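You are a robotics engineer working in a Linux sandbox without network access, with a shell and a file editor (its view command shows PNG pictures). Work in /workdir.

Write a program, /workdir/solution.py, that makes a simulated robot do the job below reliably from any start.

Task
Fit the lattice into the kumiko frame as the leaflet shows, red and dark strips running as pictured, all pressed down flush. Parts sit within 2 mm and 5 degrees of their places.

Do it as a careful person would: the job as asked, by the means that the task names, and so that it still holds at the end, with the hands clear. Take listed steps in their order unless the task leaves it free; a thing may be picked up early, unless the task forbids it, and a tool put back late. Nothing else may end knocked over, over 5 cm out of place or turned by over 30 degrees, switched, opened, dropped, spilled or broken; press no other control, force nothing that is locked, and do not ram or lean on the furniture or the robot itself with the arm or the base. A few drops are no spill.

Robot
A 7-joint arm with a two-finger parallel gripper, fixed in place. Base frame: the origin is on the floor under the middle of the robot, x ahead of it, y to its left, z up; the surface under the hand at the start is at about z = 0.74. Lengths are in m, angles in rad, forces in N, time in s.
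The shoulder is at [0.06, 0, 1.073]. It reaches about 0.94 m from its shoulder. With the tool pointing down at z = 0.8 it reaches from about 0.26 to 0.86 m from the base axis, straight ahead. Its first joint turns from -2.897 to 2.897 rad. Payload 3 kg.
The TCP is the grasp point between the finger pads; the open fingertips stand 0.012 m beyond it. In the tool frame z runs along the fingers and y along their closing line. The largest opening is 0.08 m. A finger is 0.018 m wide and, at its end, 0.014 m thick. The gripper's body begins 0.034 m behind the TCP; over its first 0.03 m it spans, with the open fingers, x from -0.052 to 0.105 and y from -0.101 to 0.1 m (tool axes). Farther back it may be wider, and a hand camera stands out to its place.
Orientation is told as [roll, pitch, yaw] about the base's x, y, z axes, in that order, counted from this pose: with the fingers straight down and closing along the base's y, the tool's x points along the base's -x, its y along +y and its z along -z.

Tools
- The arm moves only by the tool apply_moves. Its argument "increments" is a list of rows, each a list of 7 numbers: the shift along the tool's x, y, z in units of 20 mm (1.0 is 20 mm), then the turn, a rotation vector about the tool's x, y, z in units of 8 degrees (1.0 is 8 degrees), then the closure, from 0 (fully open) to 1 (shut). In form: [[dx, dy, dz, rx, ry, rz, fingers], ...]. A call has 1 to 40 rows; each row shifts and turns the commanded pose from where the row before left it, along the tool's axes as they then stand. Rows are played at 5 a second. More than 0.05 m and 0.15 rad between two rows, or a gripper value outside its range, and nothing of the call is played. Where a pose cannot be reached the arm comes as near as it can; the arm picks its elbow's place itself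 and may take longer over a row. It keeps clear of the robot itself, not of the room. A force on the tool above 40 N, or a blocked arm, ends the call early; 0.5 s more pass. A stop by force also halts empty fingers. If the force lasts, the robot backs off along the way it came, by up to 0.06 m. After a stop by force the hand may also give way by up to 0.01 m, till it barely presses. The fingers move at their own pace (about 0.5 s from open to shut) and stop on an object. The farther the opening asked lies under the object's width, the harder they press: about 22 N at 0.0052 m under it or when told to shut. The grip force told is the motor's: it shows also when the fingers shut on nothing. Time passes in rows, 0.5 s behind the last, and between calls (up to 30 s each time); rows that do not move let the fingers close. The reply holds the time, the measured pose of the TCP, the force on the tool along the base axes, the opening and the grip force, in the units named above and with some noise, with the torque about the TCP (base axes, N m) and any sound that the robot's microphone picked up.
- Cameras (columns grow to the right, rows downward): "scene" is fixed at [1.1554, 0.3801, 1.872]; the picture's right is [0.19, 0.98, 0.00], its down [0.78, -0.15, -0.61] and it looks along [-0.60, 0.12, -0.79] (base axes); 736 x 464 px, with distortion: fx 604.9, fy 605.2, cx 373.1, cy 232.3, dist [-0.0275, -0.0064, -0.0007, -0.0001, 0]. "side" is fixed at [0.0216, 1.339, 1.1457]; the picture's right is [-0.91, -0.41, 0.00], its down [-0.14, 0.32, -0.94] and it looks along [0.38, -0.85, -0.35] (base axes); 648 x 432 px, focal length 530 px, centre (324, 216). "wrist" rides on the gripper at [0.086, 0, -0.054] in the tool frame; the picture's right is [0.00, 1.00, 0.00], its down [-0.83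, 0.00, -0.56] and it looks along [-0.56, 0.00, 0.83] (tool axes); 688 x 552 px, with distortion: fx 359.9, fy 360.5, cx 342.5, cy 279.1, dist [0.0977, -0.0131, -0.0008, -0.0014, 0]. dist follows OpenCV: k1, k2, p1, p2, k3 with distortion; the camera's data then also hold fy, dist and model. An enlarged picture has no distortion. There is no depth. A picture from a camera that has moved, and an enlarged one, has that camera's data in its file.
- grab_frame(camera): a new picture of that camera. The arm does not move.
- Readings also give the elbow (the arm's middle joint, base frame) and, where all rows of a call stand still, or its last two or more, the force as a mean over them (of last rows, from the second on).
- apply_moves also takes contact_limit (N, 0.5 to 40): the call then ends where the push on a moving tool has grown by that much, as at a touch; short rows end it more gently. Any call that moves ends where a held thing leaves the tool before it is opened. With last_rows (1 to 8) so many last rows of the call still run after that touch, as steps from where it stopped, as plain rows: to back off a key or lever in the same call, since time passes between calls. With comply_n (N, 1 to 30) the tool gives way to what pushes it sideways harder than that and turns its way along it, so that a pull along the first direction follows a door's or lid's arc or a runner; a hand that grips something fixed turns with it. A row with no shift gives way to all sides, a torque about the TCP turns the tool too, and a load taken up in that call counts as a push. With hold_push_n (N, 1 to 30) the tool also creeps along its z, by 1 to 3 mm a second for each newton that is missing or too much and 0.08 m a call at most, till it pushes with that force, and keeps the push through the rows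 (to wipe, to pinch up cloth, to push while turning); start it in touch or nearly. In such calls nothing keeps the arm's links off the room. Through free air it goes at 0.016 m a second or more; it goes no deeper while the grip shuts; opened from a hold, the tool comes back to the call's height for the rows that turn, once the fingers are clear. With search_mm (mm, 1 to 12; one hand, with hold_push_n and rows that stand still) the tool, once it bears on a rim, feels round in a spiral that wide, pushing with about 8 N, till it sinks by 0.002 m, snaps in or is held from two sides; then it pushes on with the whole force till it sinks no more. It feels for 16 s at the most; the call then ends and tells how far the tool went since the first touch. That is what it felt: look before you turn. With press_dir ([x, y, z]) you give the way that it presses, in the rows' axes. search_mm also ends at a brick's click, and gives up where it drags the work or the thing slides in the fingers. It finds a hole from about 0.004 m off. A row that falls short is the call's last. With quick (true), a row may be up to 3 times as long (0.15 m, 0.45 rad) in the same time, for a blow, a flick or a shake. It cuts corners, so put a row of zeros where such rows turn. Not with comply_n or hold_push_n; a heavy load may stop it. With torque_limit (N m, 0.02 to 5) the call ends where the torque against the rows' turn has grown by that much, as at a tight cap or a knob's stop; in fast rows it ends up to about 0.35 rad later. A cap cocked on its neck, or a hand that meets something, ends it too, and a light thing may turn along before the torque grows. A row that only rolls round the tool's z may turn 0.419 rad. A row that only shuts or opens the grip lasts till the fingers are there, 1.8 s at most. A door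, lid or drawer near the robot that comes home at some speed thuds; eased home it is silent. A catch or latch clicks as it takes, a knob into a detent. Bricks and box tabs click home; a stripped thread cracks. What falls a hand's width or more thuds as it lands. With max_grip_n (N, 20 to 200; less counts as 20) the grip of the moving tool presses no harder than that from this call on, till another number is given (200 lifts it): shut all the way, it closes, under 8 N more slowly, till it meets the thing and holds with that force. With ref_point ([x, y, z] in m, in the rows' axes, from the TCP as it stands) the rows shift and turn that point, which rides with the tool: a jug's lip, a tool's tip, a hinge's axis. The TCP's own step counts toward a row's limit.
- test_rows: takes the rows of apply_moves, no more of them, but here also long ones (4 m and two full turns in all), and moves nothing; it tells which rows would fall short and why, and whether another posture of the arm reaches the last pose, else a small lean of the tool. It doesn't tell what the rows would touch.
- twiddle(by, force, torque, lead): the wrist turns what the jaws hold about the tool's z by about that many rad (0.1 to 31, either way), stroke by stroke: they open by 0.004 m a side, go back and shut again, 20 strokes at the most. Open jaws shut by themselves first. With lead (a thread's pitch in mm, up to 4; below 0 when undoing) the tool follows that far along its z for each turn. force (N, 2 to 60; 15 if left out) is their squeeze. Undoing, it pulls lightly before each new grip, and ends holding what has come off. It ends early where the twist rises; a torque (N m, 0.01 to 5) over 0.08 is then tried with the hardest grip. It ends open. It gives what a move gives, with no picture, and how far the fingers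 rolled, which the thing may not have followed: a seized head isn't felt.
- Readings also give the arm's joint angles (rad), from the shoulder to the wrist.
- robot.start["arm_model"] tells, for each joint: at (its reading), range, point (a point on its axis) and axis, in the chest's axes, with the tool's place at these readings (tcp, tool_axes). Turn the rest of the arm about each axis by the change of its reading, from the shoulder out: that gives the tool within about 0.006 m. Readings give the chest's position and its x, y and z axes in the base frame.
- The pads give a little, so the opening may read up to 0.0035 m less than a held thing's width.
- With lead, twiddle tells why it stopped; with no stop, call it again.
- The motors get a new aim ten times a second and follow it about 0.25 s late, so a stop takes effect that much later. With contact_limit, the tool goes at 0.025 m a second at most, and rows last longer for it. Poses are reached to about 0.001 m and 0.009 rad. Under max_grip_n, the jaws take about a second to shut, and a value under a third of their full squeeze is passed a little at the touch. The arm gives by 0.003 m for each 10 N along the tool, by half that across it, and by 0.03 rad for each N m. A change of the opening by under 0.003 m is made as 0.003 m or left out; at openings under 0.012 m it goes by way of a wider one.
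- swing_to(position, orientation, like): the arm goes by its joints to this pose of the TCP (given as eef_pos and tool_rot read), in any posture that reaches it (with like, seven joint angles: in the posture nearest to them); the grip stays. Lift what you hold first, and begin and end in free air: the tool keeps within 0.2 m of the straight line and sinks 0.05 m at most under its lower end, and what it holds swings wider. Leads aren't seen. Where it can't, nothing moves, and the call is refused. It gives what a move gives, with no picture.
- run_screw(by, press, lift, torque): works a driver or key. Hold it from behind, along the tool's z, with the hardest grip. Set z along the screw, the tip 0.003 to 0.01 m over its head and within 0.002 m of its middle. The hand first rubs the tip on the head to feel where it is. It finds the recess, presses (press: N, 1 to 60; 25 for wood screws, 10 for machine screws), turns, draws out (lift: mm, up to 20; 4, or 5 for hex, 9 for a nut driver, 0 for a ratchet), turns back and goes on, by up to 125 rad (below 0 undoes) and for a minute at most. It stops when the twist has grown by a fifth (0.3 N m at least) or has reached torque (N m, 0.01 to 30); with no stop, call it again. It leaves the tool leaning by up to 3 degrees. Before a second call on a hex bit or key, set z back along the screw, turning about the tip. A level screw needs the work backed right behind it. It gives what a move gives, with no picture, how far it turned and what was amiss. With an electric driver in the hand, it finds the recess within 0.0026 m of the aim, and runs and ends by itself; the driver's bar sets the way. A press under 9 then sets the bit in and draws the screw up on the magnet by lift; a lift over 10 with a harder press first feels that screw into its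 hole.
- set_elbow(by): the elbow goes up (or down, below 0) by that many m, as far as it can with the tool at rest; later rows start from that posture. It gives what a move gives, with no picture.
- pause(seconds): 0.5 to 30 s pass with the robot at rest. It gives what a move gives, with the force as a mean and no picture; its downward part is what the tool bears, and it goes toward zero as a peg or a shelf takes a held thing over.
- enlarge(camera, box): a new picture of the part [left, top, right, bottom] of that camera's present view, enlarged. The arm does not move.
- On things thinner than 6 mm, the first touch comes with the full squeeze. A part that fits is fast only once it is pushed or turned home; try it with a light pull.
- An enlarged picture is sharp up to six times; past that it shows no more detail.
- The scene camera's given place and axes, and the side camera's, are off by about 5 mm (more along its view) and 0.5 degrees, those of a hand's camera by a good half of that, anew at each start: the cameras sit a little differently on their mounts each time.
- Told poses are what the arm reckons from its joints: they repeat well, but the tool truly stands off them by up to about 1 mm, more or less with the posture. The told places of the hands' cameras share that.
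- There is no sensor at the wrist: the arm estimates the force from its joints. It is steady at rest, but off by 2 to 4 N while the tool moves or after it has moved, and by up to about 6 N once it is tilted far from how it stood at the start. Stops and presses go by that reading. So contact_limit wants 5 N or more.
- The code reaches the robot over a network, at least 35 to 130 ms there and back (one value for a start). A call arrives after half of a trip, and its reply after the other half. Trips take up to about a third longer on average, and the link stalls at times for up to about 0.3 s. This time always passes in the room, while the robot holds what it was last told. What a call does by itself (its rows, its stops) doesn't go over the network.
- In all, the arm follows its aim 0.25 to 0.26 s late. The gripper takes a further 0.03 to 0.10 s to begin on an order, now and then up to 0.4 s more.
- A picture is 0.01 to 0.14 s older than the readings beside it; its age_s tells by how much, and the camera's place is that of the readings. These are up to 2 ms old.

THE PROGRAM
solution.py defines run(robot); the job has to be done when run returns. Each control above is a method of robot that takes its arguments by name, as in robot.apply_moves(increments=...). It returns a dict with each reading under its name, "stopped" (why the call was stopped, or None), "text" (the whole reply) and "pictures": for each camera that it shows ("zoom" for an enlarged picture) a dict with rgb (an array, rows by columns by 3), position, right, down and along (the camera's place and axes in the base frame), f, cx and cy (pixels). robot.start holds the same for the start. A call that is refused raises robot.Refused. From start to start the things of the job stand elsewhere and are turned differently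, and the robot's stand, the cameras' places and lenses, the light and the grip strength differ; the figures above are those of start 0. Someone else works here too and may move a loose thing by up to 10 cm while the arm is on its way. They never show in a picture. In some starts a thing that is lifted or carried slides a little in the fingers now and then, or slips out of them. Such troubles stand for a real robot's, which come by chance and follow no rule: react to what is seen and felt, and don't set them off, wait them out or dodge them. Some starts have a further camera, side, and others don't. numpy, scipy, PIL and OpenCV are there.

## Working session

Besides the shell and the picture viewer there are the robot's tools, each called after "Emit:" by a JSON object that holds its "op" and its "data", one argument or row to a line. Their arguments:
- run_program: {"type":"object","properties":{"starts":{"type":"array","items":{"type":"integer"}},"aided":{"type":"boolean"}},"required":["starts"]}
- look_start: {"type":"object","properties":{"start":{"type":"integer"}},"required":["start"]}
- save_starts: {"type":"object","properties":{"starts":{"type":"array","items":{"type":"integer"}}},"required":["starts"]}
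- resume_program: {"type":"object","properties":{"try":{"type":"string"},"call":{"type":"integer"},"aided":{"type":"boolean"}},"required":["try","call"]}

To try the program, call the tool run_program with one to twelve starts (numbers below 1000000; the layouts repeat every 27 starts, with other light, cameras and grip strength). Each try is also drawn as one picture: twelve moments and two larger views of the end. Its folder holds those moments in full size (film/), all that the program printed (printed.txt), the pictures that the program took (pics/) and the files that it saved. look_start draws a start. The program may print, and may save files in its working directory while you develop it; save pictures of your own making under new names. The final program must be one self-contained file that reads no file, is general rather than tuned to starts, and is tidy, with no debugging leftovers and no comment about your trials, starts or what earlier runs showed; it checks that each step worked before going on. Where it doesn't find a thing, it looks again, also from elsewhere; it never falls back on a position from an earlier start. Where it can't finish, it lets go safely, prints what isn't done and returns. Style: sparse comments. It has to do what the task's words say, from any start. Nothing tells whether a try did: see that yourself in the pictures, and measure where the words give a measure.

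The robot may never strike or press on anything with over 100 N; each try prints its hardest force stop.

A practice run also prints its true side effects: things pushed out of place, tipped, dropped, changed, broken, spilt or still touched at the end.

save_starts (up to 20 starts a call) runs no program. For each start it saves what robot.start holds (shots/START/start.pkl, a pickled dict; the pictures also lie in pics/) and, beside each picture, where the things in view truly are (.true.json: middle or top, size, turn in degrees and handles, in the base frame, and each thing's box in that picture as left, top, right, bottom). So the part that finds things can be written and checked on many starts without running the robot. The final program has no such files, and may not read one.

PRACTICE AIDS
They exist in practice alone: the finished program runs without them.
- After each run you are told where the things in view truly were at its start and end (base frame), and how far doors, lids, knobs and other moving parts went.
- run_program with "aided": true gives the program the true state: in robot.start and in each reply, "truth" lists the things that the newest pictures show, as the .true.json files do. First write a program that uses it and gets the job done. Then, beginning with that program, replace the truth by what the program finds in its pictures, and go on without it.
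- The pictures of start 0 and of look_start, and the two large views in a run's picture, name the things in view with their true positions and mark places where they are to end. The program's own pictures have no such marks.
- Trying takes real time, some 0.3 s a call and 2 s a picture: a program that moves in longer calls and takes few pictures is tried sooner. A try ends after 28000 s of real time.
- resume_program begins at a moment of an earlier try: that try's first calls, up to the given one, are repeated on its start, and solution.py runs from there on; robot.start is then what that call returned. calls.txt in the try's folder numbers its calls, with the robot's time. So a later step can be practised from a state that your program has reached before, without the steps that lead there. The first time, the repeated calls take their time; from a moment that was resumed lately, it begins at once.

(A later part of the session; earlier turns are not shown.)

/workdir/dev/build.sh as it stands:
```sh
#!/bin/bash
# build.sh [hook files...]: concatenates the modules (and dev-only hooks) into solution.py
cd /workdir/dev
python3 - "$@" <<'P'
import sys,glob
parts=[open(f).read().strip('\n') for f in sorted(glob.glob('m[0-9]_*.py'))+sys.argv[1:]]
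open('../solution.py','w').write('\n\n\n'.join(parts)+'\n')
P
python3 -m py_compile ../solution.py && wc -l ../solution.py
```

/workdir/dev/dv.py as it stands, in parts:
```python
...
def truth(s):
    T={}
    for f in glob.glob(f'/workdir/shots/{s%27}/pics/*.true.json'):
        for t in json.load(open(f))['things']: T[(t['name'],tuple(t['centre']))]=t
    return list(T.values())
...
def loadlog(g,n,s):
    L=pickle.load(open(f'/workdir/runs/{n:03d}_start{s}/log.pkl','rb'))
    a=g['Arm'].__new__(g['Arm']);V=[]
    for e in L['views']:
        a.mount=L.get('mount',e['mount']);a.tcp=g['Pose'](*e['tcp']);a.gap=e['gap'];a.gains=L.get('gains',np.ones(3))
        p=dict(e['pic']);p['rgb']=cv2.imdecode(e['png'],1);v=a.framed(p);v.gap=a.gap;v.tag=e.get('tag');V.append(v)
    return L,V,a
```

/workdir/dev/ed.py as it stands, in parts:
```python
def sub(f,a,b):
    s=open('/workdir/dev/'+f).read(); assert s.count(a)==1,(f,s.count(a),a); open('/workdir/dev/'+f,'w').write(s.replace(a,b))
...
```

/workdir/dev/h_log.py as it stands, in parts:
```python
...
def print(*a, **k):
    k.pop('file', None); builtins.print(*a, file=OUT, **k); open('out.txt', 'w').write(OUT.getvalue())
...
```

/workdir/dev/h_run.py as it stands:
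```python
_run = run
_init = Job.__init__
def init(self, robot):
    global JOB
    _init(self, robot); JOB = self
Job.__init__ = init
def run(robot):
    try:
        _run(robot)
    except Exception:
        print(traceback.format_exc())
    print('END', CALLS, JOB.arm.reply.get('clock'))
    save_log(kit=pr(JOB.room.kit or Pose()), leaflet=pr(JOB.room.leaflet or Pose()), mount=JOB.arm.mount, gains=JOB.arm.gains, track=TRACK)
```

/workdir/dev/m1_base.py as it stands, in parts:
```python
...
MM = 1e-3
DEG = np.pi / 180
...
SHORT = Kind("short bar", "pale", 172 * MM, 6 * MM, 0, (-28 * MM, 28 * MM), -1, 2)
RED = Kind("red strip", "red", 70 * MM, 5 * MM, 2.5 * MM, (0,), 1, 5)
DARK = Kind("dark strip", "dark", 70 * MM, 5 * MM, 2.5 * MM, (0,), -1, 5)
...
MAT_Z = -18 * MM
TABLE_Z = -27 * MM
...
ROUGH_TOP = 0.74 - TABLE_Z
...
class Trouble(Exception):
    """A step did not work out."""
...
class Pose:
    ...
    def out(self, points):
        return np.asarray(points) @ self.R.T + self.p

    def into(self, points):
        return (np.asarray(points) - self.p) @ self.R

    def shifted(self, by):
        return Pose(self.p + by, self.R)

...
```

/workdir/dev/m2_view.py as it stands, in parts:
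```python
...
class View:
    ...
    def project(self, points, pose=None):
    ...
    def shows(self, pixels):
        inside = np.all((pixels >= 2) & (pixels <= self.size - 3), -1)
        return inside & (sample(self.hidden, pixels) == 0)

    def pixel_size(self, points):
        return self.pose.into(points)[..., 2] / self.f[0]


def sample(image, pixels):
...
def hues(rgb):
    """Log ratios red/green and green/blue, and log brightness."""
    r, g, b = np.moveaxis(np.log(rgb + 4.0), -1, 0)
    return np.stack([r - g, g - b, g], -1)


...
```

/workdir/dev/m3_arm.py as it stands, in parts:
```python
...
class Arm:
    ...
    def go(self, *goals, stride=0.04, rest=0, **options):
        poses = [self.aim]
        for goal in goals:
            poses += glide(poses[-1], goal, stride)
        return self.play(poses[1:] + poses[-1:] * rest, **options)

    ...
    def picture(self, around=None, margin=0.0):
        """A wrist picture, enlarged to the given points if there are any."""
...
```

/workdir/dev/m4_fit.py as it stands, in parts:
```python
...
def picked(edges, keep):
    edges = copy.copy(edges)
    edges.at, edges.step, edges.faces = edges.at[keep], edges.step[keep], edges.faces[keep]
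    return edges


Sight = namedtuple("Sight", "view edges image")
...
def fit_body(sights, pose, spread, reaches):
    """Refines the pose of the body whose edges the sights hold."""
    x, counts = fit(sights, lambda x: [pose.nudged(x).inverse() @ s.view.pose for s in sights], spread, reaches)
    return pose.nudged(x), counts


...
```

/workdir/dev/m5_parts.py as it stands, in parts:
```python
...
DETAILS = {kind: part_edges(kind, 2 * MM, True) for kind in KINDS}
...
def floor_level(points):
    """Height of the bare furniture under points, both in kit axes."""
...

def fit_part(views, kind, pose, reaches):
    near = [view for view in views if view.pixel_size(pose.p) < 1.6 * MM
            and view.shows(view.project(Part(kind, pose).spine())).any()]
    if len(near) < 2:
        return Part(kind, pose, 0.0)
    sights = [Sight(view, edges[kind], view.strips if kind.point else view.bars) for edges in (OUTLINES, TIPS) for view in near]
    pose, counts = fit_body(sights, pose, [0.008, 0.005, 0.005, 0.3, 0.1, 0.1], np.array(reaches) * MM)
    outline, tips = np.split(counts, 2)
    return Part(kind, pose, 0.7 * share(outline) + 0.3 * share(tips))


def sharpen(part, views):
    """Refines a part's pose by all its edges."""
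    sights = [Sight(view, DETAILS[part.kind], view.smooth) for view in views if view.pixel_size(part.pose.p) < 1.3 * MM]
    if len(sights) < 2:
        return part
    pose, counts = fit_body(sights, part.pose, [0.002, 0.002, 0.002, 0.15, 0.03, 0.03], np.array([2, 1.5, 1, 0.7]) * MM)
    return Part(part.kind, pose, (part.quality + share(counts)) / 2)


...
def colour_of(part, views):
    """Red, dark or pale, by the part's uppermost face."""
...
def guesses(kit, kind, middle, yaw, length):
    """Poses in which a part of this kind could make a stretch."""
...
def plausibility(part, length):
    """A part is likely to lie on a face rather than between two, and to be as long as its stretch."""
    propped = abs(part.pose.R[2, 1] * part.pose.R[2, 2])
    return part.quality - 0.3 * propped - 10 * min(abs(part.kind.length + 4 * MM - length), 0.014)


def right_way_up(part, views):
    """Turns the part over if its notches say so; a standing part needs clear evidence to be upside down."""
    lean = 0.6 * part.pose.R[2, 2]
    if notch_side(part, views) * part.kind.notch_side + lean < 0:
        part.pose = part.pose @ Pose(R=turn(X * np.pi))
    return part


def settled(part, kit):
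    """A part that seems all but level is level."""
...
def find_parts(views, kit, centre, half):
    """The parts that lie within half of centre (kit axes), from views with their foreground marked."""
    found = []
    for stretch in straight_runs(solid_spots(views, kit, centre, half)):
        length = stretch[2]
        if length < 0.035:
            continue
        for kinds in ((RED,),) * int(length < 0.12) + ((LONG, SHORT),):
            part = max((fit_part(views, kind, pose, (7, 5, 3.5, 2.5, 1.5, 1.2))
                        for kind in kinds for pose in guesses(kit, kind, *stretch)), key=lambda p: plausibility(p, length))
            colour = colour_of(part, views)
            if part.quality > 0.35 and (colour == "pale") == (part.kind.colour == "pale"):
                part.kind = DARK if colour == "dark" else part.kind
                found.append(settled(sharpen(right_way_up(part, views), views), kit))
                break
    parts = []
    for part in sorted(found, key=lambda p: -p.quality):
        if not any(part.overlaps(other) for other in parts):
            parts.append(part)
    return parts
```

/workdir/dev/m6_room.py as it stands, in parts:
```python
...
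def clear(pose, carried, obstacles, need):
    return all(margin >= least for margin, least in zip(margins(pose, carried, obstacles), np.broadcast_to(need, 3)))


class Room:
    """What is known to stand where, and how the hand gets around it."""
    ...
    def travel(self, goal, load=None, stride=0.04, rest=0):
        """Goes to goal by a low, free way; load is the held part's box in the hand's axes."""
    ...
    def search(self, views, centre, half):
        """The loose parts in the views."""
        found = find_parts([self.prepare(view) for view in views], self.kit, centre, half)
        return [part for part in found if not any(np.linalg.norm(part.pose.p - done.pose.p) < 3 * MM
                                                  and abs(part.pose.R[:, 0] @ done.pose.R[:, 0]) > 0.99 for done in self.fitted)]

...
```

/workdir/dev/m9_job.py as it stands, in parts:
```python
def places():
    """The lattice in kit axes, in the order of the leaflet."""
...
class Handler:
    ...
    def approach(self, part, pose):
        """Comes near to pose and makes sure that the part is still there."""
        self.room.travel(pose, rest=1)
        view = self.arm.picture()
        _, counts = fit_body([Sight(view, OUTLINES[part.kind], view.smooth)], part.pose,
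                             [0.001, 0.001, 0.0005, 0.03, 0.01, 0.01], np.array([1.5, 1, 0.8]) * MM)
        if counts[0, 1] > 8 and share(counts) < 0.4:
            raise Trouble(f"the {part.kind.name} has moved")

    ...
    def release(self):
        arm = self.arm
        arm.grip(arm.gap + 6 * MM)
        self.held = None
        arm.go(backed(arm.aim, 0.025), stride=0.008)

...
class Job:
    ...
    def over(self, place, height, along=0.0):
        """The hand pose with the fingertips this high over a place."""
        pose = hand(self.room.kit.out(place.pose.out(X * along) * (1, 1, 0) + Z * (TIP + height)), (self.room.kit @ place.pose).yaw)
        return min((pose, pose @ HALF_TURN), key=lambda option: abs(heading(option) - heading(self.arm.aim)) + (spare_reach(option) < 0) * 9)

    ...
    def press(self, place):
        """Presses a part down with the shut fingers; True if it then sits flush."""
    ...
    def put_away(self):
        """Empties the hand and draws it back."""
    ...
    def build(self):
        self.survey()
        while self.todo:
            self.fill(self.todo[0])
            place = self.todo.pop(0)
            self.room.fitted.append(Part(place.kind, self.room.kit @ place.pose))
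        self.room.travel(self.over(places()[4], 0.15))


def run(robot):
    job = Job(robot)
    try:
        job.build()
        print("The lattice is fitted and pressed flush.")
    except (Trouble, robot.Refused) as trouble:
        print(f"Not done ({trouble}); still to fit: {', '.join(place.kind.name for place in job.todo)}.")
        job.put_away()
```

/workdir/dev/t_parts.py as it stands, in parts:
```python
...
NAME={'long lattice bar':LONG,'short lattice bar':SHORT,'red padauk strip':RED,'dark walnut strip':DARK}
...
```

View /tmp/a.png

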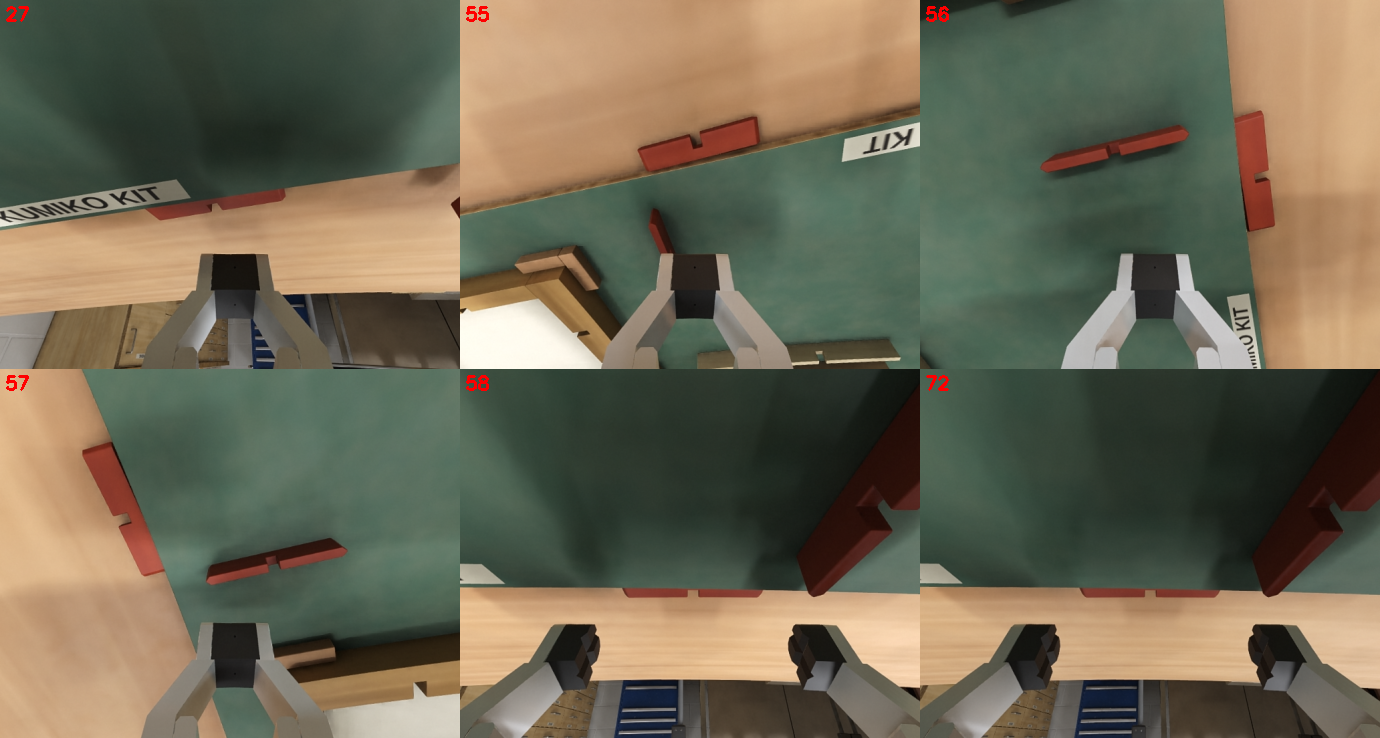

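```bash
cd /workdir/dev; cat ed.py; python3 - <<'P'
from ed import *
sub('m5_parts.py','''def fit_part(views, kind, pose, reaches):
''','''def sight_of(view, edges, image, pose, kit):
    """A sight of a part's edges, without those that lie hidden behind the mat's edge."""
    at, eye = kit.into(pose.out(edges.at)), kit.into(view.pose.p)
    crossing = at + (eye - at) * (MAT_Z - at[:, 2:]) / (eye[2] - at[:, 2:])
    return Sight(view, picked(edges, (at[:, 2] > MAT_Z - 3 * MM) | (floor_level(crossing) == TABLE_Z)), image)


def fit_part(views, kit, kind, pose):
''')
sub('m5_parts.py','''    sights = [Sight(view, edges[kind], view.strips if kind.point else view.bars) for edges in (OUTLINES, TIPS) for view in near]
    pose, counts = fit_body(sights, pose, [0.008, 0.005, 0.005, 0.3, 0.1, 0.1], np.array(reaches) * MM)
''','''    sights = [sight_of(view, edges[kind], view.strips if kind.point else view.bars, pose, kit)
              for edges in (OUTLINES, TIPS) for view in near]
    pose, counts = fit_body(sights, pose, [0.008, 0.005, 0.005, 0.3, 0.1, 0.1], np.array([7, 5, 3.5, 2.5, 1.5, 1.2]) * MM)
''')
sub('m5_parts.py','''def sharpen(part, views):
    """Refines a part's pose by all its edges."""
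    sights = [Sight(view, DETAILS[part.kind], view.smooth) for view in views if view.pixel_size(part.pose.p) < 1.3 * MM]
''','''def sharpen(part, views, kit):
    """Refines a part's pose by all its edges."""
    sights = [sight_of(view, DETAILS[part.kind], view.smooth, part.pose, kit)
              for view in views if view.pixel_size(part.pose.p) < 1.3 * MM]
''')
sub('m5_parts.py','''            part = max((fit_part(views, kind, pose, (7, 5, 3.5, 2.5, 1.5, 1.2))
                        for kind in kinds for pose in guesses(kit, kind, *stretch)), key=lambda p: plausibility(p, length))
''','''            options = [fit_part(views, kit, kind, pose) for kind in kinds for pose in guesses(kit, kind, *stretch)]
            part = max(options, key=lambda option: plausibility(option, length))
''')
sub('m5_parts.py','sharpen(right_way_up(part, views), views)','sharpen(right_way_up(part, views), views, kit)')
sub('m9_job.py','''        view = self.arm.picture()
        _, counts = fit_body([Sight(view, OUTLINES[part.kind], view.smooth)], part.pose,
                             [0.001, 0.001, 0.0005, 0.03, 0.01, 0.01], np.array([1.5, 1, 0.8]) * MM)
''','''        view = self.arm.picture()
        sight = sight_of(view, OUTLINES[part.kind], view.smooth, part.pose, self.room.kit)
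        _, counts = fit_body([sight], part.pose, [0.001, 0.001, 0.0005, 0.03, 0.01, 0.01], np.array([1.5, 1, 0.8]) * MM)
''')
sub('m9_job.py','''        self.room.travel(self.over(places()[4], 0.15))

''','''        if not all(self.press(place) for place in places() if place.kind is SHORT):
            raise Trouble("the bars are not flush")
        self.room.travel(self.over(places()[4], 0.15))

    def give_up(self):
        """Puts down what the hand holds, on the spot if need be, and lifts the hand clear."""
        arm = self.arm
        try:
            self.put_away()
        except (Trouble, arm.robot.Refused):
            if arm.gap > 2 * MM:
                arm.go(arm.aim.shifted(Z * (ROUGH_TOP + TABLE_Z - arm.aim.p[2])), stride=0.004, contact_limit=7)
                self.handler.release()
        arm.go(arm.aim.shifted(Z * 0.04))

''')
sub('m9_job.py','''        print(f"Not done ({trouble}); still to fit: {', '.join(place.kind.name for place in job.todo)}.")
        job.put_away()''','''        job.give_up()
        print(f"Not done: {trouble}. Still to fit: {', '.join(place.kind.name for place in job.todo) or 'nothing'}.")''')
P
cat t_parts.py; python3 t_parts.py 23:23 23:9 23:25 23:20 23:1 23:26 2>&1 | tail -40
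```

```text
def sub(f,a,b):
    s=open('/workdir/dev/'+f).read(); assert s.count(a)==1,(f,s.count(a),a); open('/workdir/dev/'+f,'w').write(s.replace(a,b))
def between(f,a,b,new):
    s=open('/workdir/dev/'+f).read(); assert s.count(a)==1,(f,s.count(a),a); i=s.index(a); j=s.index(b,i+1) if b else len(s); open('/workdir/dev/'+f,'w').write(s[:i]+new+s[j:])
from dv import *
load(globals())
NAME={'long lattice bar':LONG,'short lattice bar':SHORT,'red padauk strip':RED,'dark walnut strip':DARK}
def draw(v,parts,im=None):
    im=v.rgb[:,:,::-1].copy() if im is None else im
    for p in parts:
        for u in v.project(p.pose.out(DETAILS[p.kind].at)): cv2.circle(im,tuple(np.round(u).astype(int)),0,(255,0,0),-1)
    return im
def compare(parts,s,verbose=True):
    T=[t for t in truth(s) if t['name'] in NAME];used=set();out=[]
    for t in T:
        d=[np.linalg.norm(p.pose.p-t['centre']) for p in parts];i=int(np.argmin(d));p=parts[i]
        if d[i]>.02: print('  MISSED',t['name'],t['centre'],t['tilt']);continue
        used.add(i);dy=(p.pose.yaw/DEG-t['yaw']+90)%180-90;out.append(p.quality)
        if verbose or d[i]>.0025 or abs(dy)>2 or abs(p.tilt/DEG-t['tilt'])>5 or p.kind!=NAME[t['name']] or p.quality<.6:
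            print('  ',t['name'],'OK' if p.kind==NAME[t['name']] else 'WRONG '+p.kind.name,(p.pose.p-t['centre'])*1e3,'dyaw %.1f tilt %.0f/%d q %.2f'%(dy,p.tilt/DEG,t['tilt'],p.quality))
    for i,p in enumerate(parts):
        if i not in used: print('  EXTRA',p.kind.name,p.pose.p,round(p.quality,2))
    print('   q',np.round(sorted(out),2))
if __name__=='__main__':
  for arg in sys.argv[1:]:
    n,s=map(int,arg.split(':'))
    L,V,a=loadlog(globals(),n,s);room=Room(a);room.kit=Pose(*L['kit']);room.leaflet=Pose(*L['leaflet'])
    t=time.time()
    for v in V: room.prepare(v)
    t1=time.time();parts=find_parts(V,room.kit,np.zeros(3),(.56,.32));print(s,len(parts),'%.1f %.1f'%(t1-t,time.time()-t1))
    compare(parts,s,len(sys.argv)==2)
    ims=[]
    for v in V[5:8]+V[9:12]:
        f=np.dstack([v.strips*255]*3).astype(np.uint8);f[v.hidden>0]=(90,0,0);f[(v.telling<.5)&(v.hidden==0)]=(0,70,0)
        ims+=[draw(v,parts),f]
    mont(ims,4,470)
23 12 5.2 32.1
  MISSED dark walnut strip [0.311, 0.816, 0.756] 0
  MISSED red padauk strip [0.791, 0.405, 0.742] 90
  MISSED red padauk strip [0.706, 0.47, 0.756] 0
  EXTRA long bar [0.114 0.422 0.742] 0.63
   q [0.67 0.69 0.73 0.73 0.74 0.75 0.77 0.8  0.82 0.82 0.84]
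9 15 1.8 17.6
   red padauk strip OK [-2.22  -0.94  -0.946] dyaw -0.2 tilt 0/0 q 0.77
   dark walnut strip OK [-1.953 -0.574 -0.883] dyaw 0.3 tilt 0/0 q 0.55
  MISSED dark walnut strip [0.098, 0.612, 0.742] 90
  EXTRA dark strip [0.402 0.154 0.742] 0.43
  EXTRA short bar [0.101 0.441 0.747] 0.37
   q [0.55 0.62 0.66 0.69 0.7  0.71 0.73 0.74 0.77 0.77 0.78 0.8  0.8 ]
25 14 1.1 9.5
   long lattice bar OK [0.523 0.131 0.737] dyaw -0.1 tilt 0/0 q 0.54
   short lattice bar OK [ 1.309 -1.709  2.178] dyaw 0.7 tilt 0/0 q 0.64
   short lattice bar OK [1.18  1.704 0.484] dyaw 0.3 tilt 0/0 q 0.60
   red padauk strip OK [ 0.273 -0.09   0.792] dyaw 0.2 tilt 90/90 q 0.53
   dark walnut strip OK [ 0.235 -0.256  1.921] dyaw 2.0 tilt 0/0 q 0.59
   red padauk strip OK [ 0.174 -0.486  0.559] dyaw -0.1 tilt 0/0 q 0.53
   q [0.53 0.53 0.54 0.59 0.6  0.62 0.64 0.64 0.65 0.65 0.68 0.69 0.72 0.79]
20 14 1.4 11.5
   q [0.73 0.73 0.74 0.75 0.78 0.78 0.85 0.86 0.86 0.89 0.89 0.9  0.92 0.93]
1 15 1.8 14.3
  MISSED dark walnut strip [0.365, 0.807, 0.756] 0
  EXTRA short bar [0.112 0.421 0.744] 0.64
  EXTRA dark strip [0.443 0.178 0.743] 0.6
   q [0.71 0.72 0.76 0.78 0.79 0.82 0.85 0.87 0.88 0.88 0.88 0.9  0.94]
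26 14 1.9 39.1
  MISSED dark walnut strip [0.36, 0.803, 0.756] 0
  EXTRA dark strip [0.336 0.807 0.756] 0.47
   q [0.62 0.73 0.75 0.75 0.77 0.77 0.79 0.8  0.81 0.81 0.83 0.85 0.86]
```

```bash
cd /workdir/dev; sed -i 's/L,V,a=loadlog(globals(),n,s);room=Room(a)/L,V,a=loadlog(globals(),n,s);V=V[:12];room=Room(a)/' t_parts.py; python3 t_parts.py 23:23 23:9 23:25 23:20 23:1 23:26 2>&1 | tail -40
cat > t_ins.py <<'P'
from t_parts import *
r,s=map(int,sys.argv[1].split(':'));L,V,a=loadlog(globals(),r,s);room=Room(a);room.kit=Pose(*L['kit']);room.leaflet=Pose(*L['leaflet'])
for arg in sys.argv[2:]:
    n,u,v=map(int,arg.split(','))
    for p in room.search(V[n-3:n],np.array([u,v,0])*MM,(.13,.13)): print(n,p.kind.name,np.round(room.kit.into(p.pose.p)*1e3,1),'tilt %.0f q %.2f'%(p.tilt/DEG,p.quality))
P
python3 t_ins.py 23:23 27,-289,-160 54,-271,-162 58,-217,-159 72,-217,-159
```

```text
23 14 0.7 8.8
   dark walnut strip OK [-2.16   1.75  -0.369] dyaw -0.1 tilt 0/0 q 0.73
   q [0.7  0.71 0.71 0.73 0.78 0.78 0.79 0.8  0.82 0.82 0.82 0.85 0.89 0.95]
9 16 0.7 7.0
   short lattice bar OK [-1.665 -1.919 -0.782] dyaw 0.3 tilt 0/0 q 0.80
   short lattice bar OK [-2.067 -1.355 -0.949] dyaw 0.3 tilt 0/0 q 0.83
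   dark walnut strip OK [-2.65  -0.821 -0.853] dyaw 0.4 tilt 0/0 q 0.78
   red padauk strip OK [-2.22  -0.94  -0.946] dyaw -0.2 tilt 0/0 q 0.77
   dark walnut strip OK [-2.141 -1.292 -1.637] dyaw 0.1 tilt 0/0 q 0.80
   dark walnut strip OK [-2.668 -1.337 -0.903] dyaw -0.1 tilt 0/0 q 0.70
   dark walnut strip OK [-1.845 -2.284 -0.204] dyaw -0.1 tilt 90/90 q 0.77
  EXTRA dark strip [0.105 0.618 0.756] 0.5
  EXTRA dark strip [0.402 0.154 0.742] 0.43
   q [0.62 0.69 0.7  0.77 0.77 0.77 0.78 0.78 0.8  0.8  0.8  0.8  0.83 0.85]
25 14 0.5 6.6
   short lattice bar OK [ 1.309 -1.709  2.178] dyaw 0.7 tilt 0/0 q 0.64
   short lattice bar OK [1.18  1.704 0.484] dyaw 0.3 tilt 0/0 q 0.60
   dark walnut strip OK [ 0.235 -0.256  1.921] dyaw 2.0 tilt 0/0 q 0.59
   red padauk strip OK [-1.299 -0.53   0.354] dyaw -0.3 tilt 0/0 q 0.55
   q [0.55 0.59 0.6  0.64 0.64 0.69 0.71 0.71 0.72 0.76 0.77 0.78 0.79 0.86]
20 14 0.6 7.0
   dark walnut strip OK [-1.966 -0.453  0.664] dyaw 0.6 tilt 18/0 q 0.66
   q [0.66 0.73 0.73 0.78 0.79 0.82 0.84 0.86 0.9  0.91 0.92 0.94 0.95 0.96]
1 15 0.5 7.2
  EXTRA dark strip [0.402 0.129 0.747] 0.49
   q [0.75 0.77 0.77 0.78 0.79 0.79 0.8  0.85 0.85 0.86 0.87 0.87 0.92 0.94]
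26 14 0.6 8.5
   red padauk strip WRONG dark strip [-0.655 -0.343  0.356] dyaw -0.2 tilt 180/0 q 0.76
   q [0.72 0.73 0.73 0.74 0.75 0.76 0.76 0.76 0.79 0.79 0.79 0.8  0.83 0.9 ]
27 red strip [-288.5 -158.4  -23. ] tilt 90 q 0.52
54 red strip [-179.9  -91.8   -9.5] tilt 0 q 0.98
54 red strip [-271.4 -162.3  -23.7] tilt 90 q 0.66
58 red strip [-179.5  -91.2  -10. ] tilt 0 q 0.85
58 red strip [-217.  -158.7  -24. ] tilt 90 q 0.81
72 red strip [-178.9  -91.4  -10. ] tilt 0 q 0.91
72 red strip [-216.1 -159.   -23.9] tilt 90 q 0.81
```

```bash
cd /workdir/dev; cat > t_col.py <<'P'
from t_parts import *
def vals(part, views):
    up = part.pose.R[2] * (0, 1, 1)
    face = np.sign(up) * part.half * (abs(up) == abs(up).max())
    points = part.pose.out(np.array([-0.7, -0.55, 0.55, 0.7])[:, None] * part.half * X + face)
    seen = np.concatenate([(hues(sample(view.smooth, pixels)) - (0, 0, view.white))[view.shows(pixels)]
                           for view in views for pixels in [view.project(points)]])
    return np.median(seen,0)
for arg in sys.argv[1:]:
    n,s=map(int,arg.split(':'))
    L,V,a=loadlog(globals(),n,s);V=V[:12];room=Room(a);room.kit=Pose(*L['kit']);room.leaflet=Pose(*L['leaflet'])
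    parts=room.search(V,np.zeros(3),(.56,.32));out={}
    for t in truth(s):
        if t['name'] in NAME:
            p=min(parts,key=lambda p:np.linalg.norm(p.pose.p-t['centre']))
            if np.linalg.norm(p.pose.p-t['centre'])<.01: out.setdefault(NAME[t['name']].colour,[]).append(vals(p,V))
    print(s,a.gains)
    for k,v in out.items(): v=np.array(v);print('  ',k,'rg',np.round(np.sort(v[:,0]),2),'rg-gb',np.round(np.sort(v[:,0]-v[:,1]),2),'l',np.round(np.sort(v[:,2]),1))
P
python3 t_col.py 23:26 23:1 23:25 23:20 23:9 23:23 21:2 21:12 21:16 21:19
```

```text
26 [1.045 1.    0.945]
   pale rg [0.06 0.07 0.09 0.1 ] rg-gb [-0.18 -0.15 -0.12 -0.12] l [-0.1  0.   0.1  0.1]
   red rg [0.69 0.7  0.7  0.72 0.75] rg-gb [0.38 0.42 0.43 0.47 0.47] l [-1.1 -0.9 -0.8 -0.8 -0.8]
   dark rg [0.19 0.21 0.21 0.21 0.23] rg-gb [0.   0.   0.   0.02 0.02] l [-0.7 -0.7 -0.5 -0.5 -0.5]
1 [0.991 1.    0.999]
   pale rg [0.05 0.06 0.08 0.09] rg-gb [-0.18 -0.16 -0.13 -0.13] l [-0.1 -0.   0.1  0.1]
   red rg [0.66 0.67 0.69 0.72 0.73] rg-gb [0.37 0.43 0.45 0.45 0.49] l [-0.8 -0.8 -0.8 -0.7 -0.7]
   dark rg [0.21 0.22 0.27 0.27 0.35] rg-gb [0.   0.02 0.03 0.03 0.04] l [-1.1 -0.8 -0.7 -0.6 -0.6]
25 [1.024 1.    0.993]
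   pale rg [0.05 0.06 0.07 0.07] rg-gb [-0.15 -0.13 -0.13 -0.11] l [-0.1 -0.   0.   0.1]
   red rg [0.67 0.71 0.72 0.74 0.81] rg-gb [0.36 0.42 0.45 0.48 0.52] l [-1.  -1.  -0.8 -0.8 -0.8]
   dark rg [0.22 0.23 0.24 0.24 0.25] rg-gb [0.01 0.01 0.01 0.02 0.03] l [-0.8 -0.8 -0.7 -0.7 -0.7]
20 [1.028 1.    0.992]
   pale rg [0.07 0.07 0.09 0.1 ] rg-gb [-0.15 -0.14 -0.12 -0.11] l [-0.1  0.   0.1  0.1]
   red rg [0.76 0.77 0.79 0.81 0.85] rg-gb [0.45 0.48 0.51 0.51 0.52] l [-1.1 -1.  -1.  -0.9 -0.8]
   dark rg [0.23 0.23 0.27 0.27 0.28] rg-gb [-0.05  0.03  0.03  0.04  0.05] l [-1.6 -0.8 -0.7 -0.7 -0.7]
9 [0.984 1.    0.993]
   pale rg [0.05 0.06 0.09 0.09] rg-gb [-0.18 -0.18 -0.14 -0.13] l [-0.  -0.   0.1  0.1]
   red rg [0.74 0.75 0.75 0.77 0.79] rg-gb [0.42 0.45 0.48 0.49 0.5 ] l [-1.  -0.9 -0.9 -0.8 -0.8]
   dark rg [0.24 0.24 0.25 0.27 0.31] rg-gb [0.02 0.03 0.03 0.04 0.06] l [-0.8 -0.7 -0.7 -0.6 -0.6]
23 [0.997 1.    0.969]
   pale rg [0.06 0.06 0.09 0.1 ] rg-gb [-0.16 -0.16 -0.13 -0.12] l [-0.  -0.   0.1  0.1]
   red rg [0.72 0.72 0.73 0.75 0.77] rg-gb [0.4  0.46 0.48 0.49 0.49] l [-1.  -0.9 -0.8 -0.7 -0.7]
   dark rg [0.21 0.23 0.23 0.26 0.29] rg-gb [0.02 0.03 0.04 0.04 0.04] l [-0.8 -0.8 -0.8 -0.7 -0.6]
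2 [1.026 1.    1.   ]
   pale rg [0.07 0.07 0.09 0.09] rg-gb [-0.17 -0.16 -0.12 -0.12] l [-0.1 -0.1  0.1  0.1]
   red rg [0.65 0.67 0.69 0.73 0.75] rg-gb [0.37 0.39 0.4  0.48 0.49] l [-1.  -0.9 -0.9 -0.8 -0.8]
   dark rg [0.21 0.21 0.23 0.23 0.23] rg-gb [0.01 0.02 0.02 0.03 0.04] l [-0.7 -0.7 -0.6 -0.6 -0.6]
12 [0.976 1.    1.039]
   pale rg [0.06 0.08 0.09 0.09] rg-gb [-0.17 -0.16 -0.14 -0.13] l [-0.2 -0.  -0.   0. ]
   red rg [0.67 0.69 0.7  0.7  0.72] rg-gb [0.41 0.41 0.42 0.44 0.44] l [-1.1 -0.9 -0.9 -0.8 -0.7]
   dark rg [0.2  0.21 0.21 0.22 0.29] rg-gb [0.   0.01 0.01 0.02 0.02] l [-1.  -0.8 -0.7 -0.7 -0.6]
16 [0.945 1.    1.009]
   pale rg [0.05 0.05 0.07 0.07] rg-gb [-0.17 -0.16 -0.14 -0.13] l [-0.  -0.   0.   0.1]
   red rg [0.72 0.72 0.74 0.74 0.82] rg-gb [0.4  0.43 0.44 0.46 0.52] l [-1.1 -1.  -1.  -0.8 -0.8]
   dark rg [0.22 0.23 0.23 0.27 0.27] rg-gb [0.01 0.02 0.03 0.04 0.05] l [-0.8 -0.7 -0.7 -0.7 -0.6]
19 [1.011 1.    0.993]
   pale rg [0.06 0.07 0.08 0.09] rg-gb [-0.15 -0.14 -0.12 -0.11] l [-0.1  0.   0.   0.1]
   red rg [-0.07  0.65  0.69  0.71  0.73] rg-gb [-0.29  0.35  0.43  0.45  0.46] l [-1.  -1.  -0.9 -0.9 -0.9]
   dark rg [0.21 0.22 0.23 0.24 0.26] rg-gb [0.02 0.03 0.04 0.04 0.06] l [-0.8 -0.7 -0.7 -0.6 -0.6]
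```

```bash
cd /workdir/dev; python3 - <<'P'
from ed import *
sub('m5_parts.py','''            colour = colour_of(part, views)
            if part.quality > 0.35 and (colour == "pale") == (part.kind.colour == "pale"):
                part.kind = DARK if colour == "dark" else part.kind
                found.append(settled(sharpen(right_way_up(part, views), views, kit), kit))
                break
''','''            if part.quality > 0.35 and (colour_of(part, views) == "pale") == (part.kind.colour == "pale"):
                part = sharpen(identified(part, views), views, kit)
                found.append(settled(identified(part, views), kit))
                break
''')
sub('m5_parts.py','''def right_way_up(part, views):
    """Turns the part over if its notches say so; a standing part needs clear evidence to be upside down."""
    lean = 0.6 * part.pose.R[2, 2]
''','''def identified(part, views):
    """Tells red from dark, and turns the part over if its notches clearly say so."""
    if part.kind.point:
        part.kind = {"red": RED, "dark": DARK}.get(colour_of(part, views), part.kind)
    lean = 0.6 * part.pose.R[2, 2]
''')
P
python3 t_parts.py 23:26 21:19 23:20 23:25| grep -v "^   q"; ./build.sh h_log.py h_run.py
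```

```text
26 14 0.4 7.0
19 14 0.4 5.2
   red padauk strip WRONG dark strip [-0.216 -0.822  2.106] dyaw -0.3 tilt 20/0 q 0.58
20 14 0.4 4.6
   dark walnut strip OK [-1.966 -0.453  0.664] dyaw 0.6 tilt 18/0 q 0.66
25 14 0.4 5.5
   short lattice bar OK [ 1.309 -1.709  2.178] dyaw 0.7 tilt 0/0 q 0.64
   short lattice bar OK [1.18  1.704 0.484] dyaw 0.3 tilt 0/0 q 0.60
   dark walnut strip OK [ 0.235 -0.256  1.921] dyaw 2.0 tilt 0/0 q 0.59
   red padauk strip OK [-1.299 -0.53   0.354] dyaw -0.3 tilt 0/0 q 0.55
1882 ../solution.py
```

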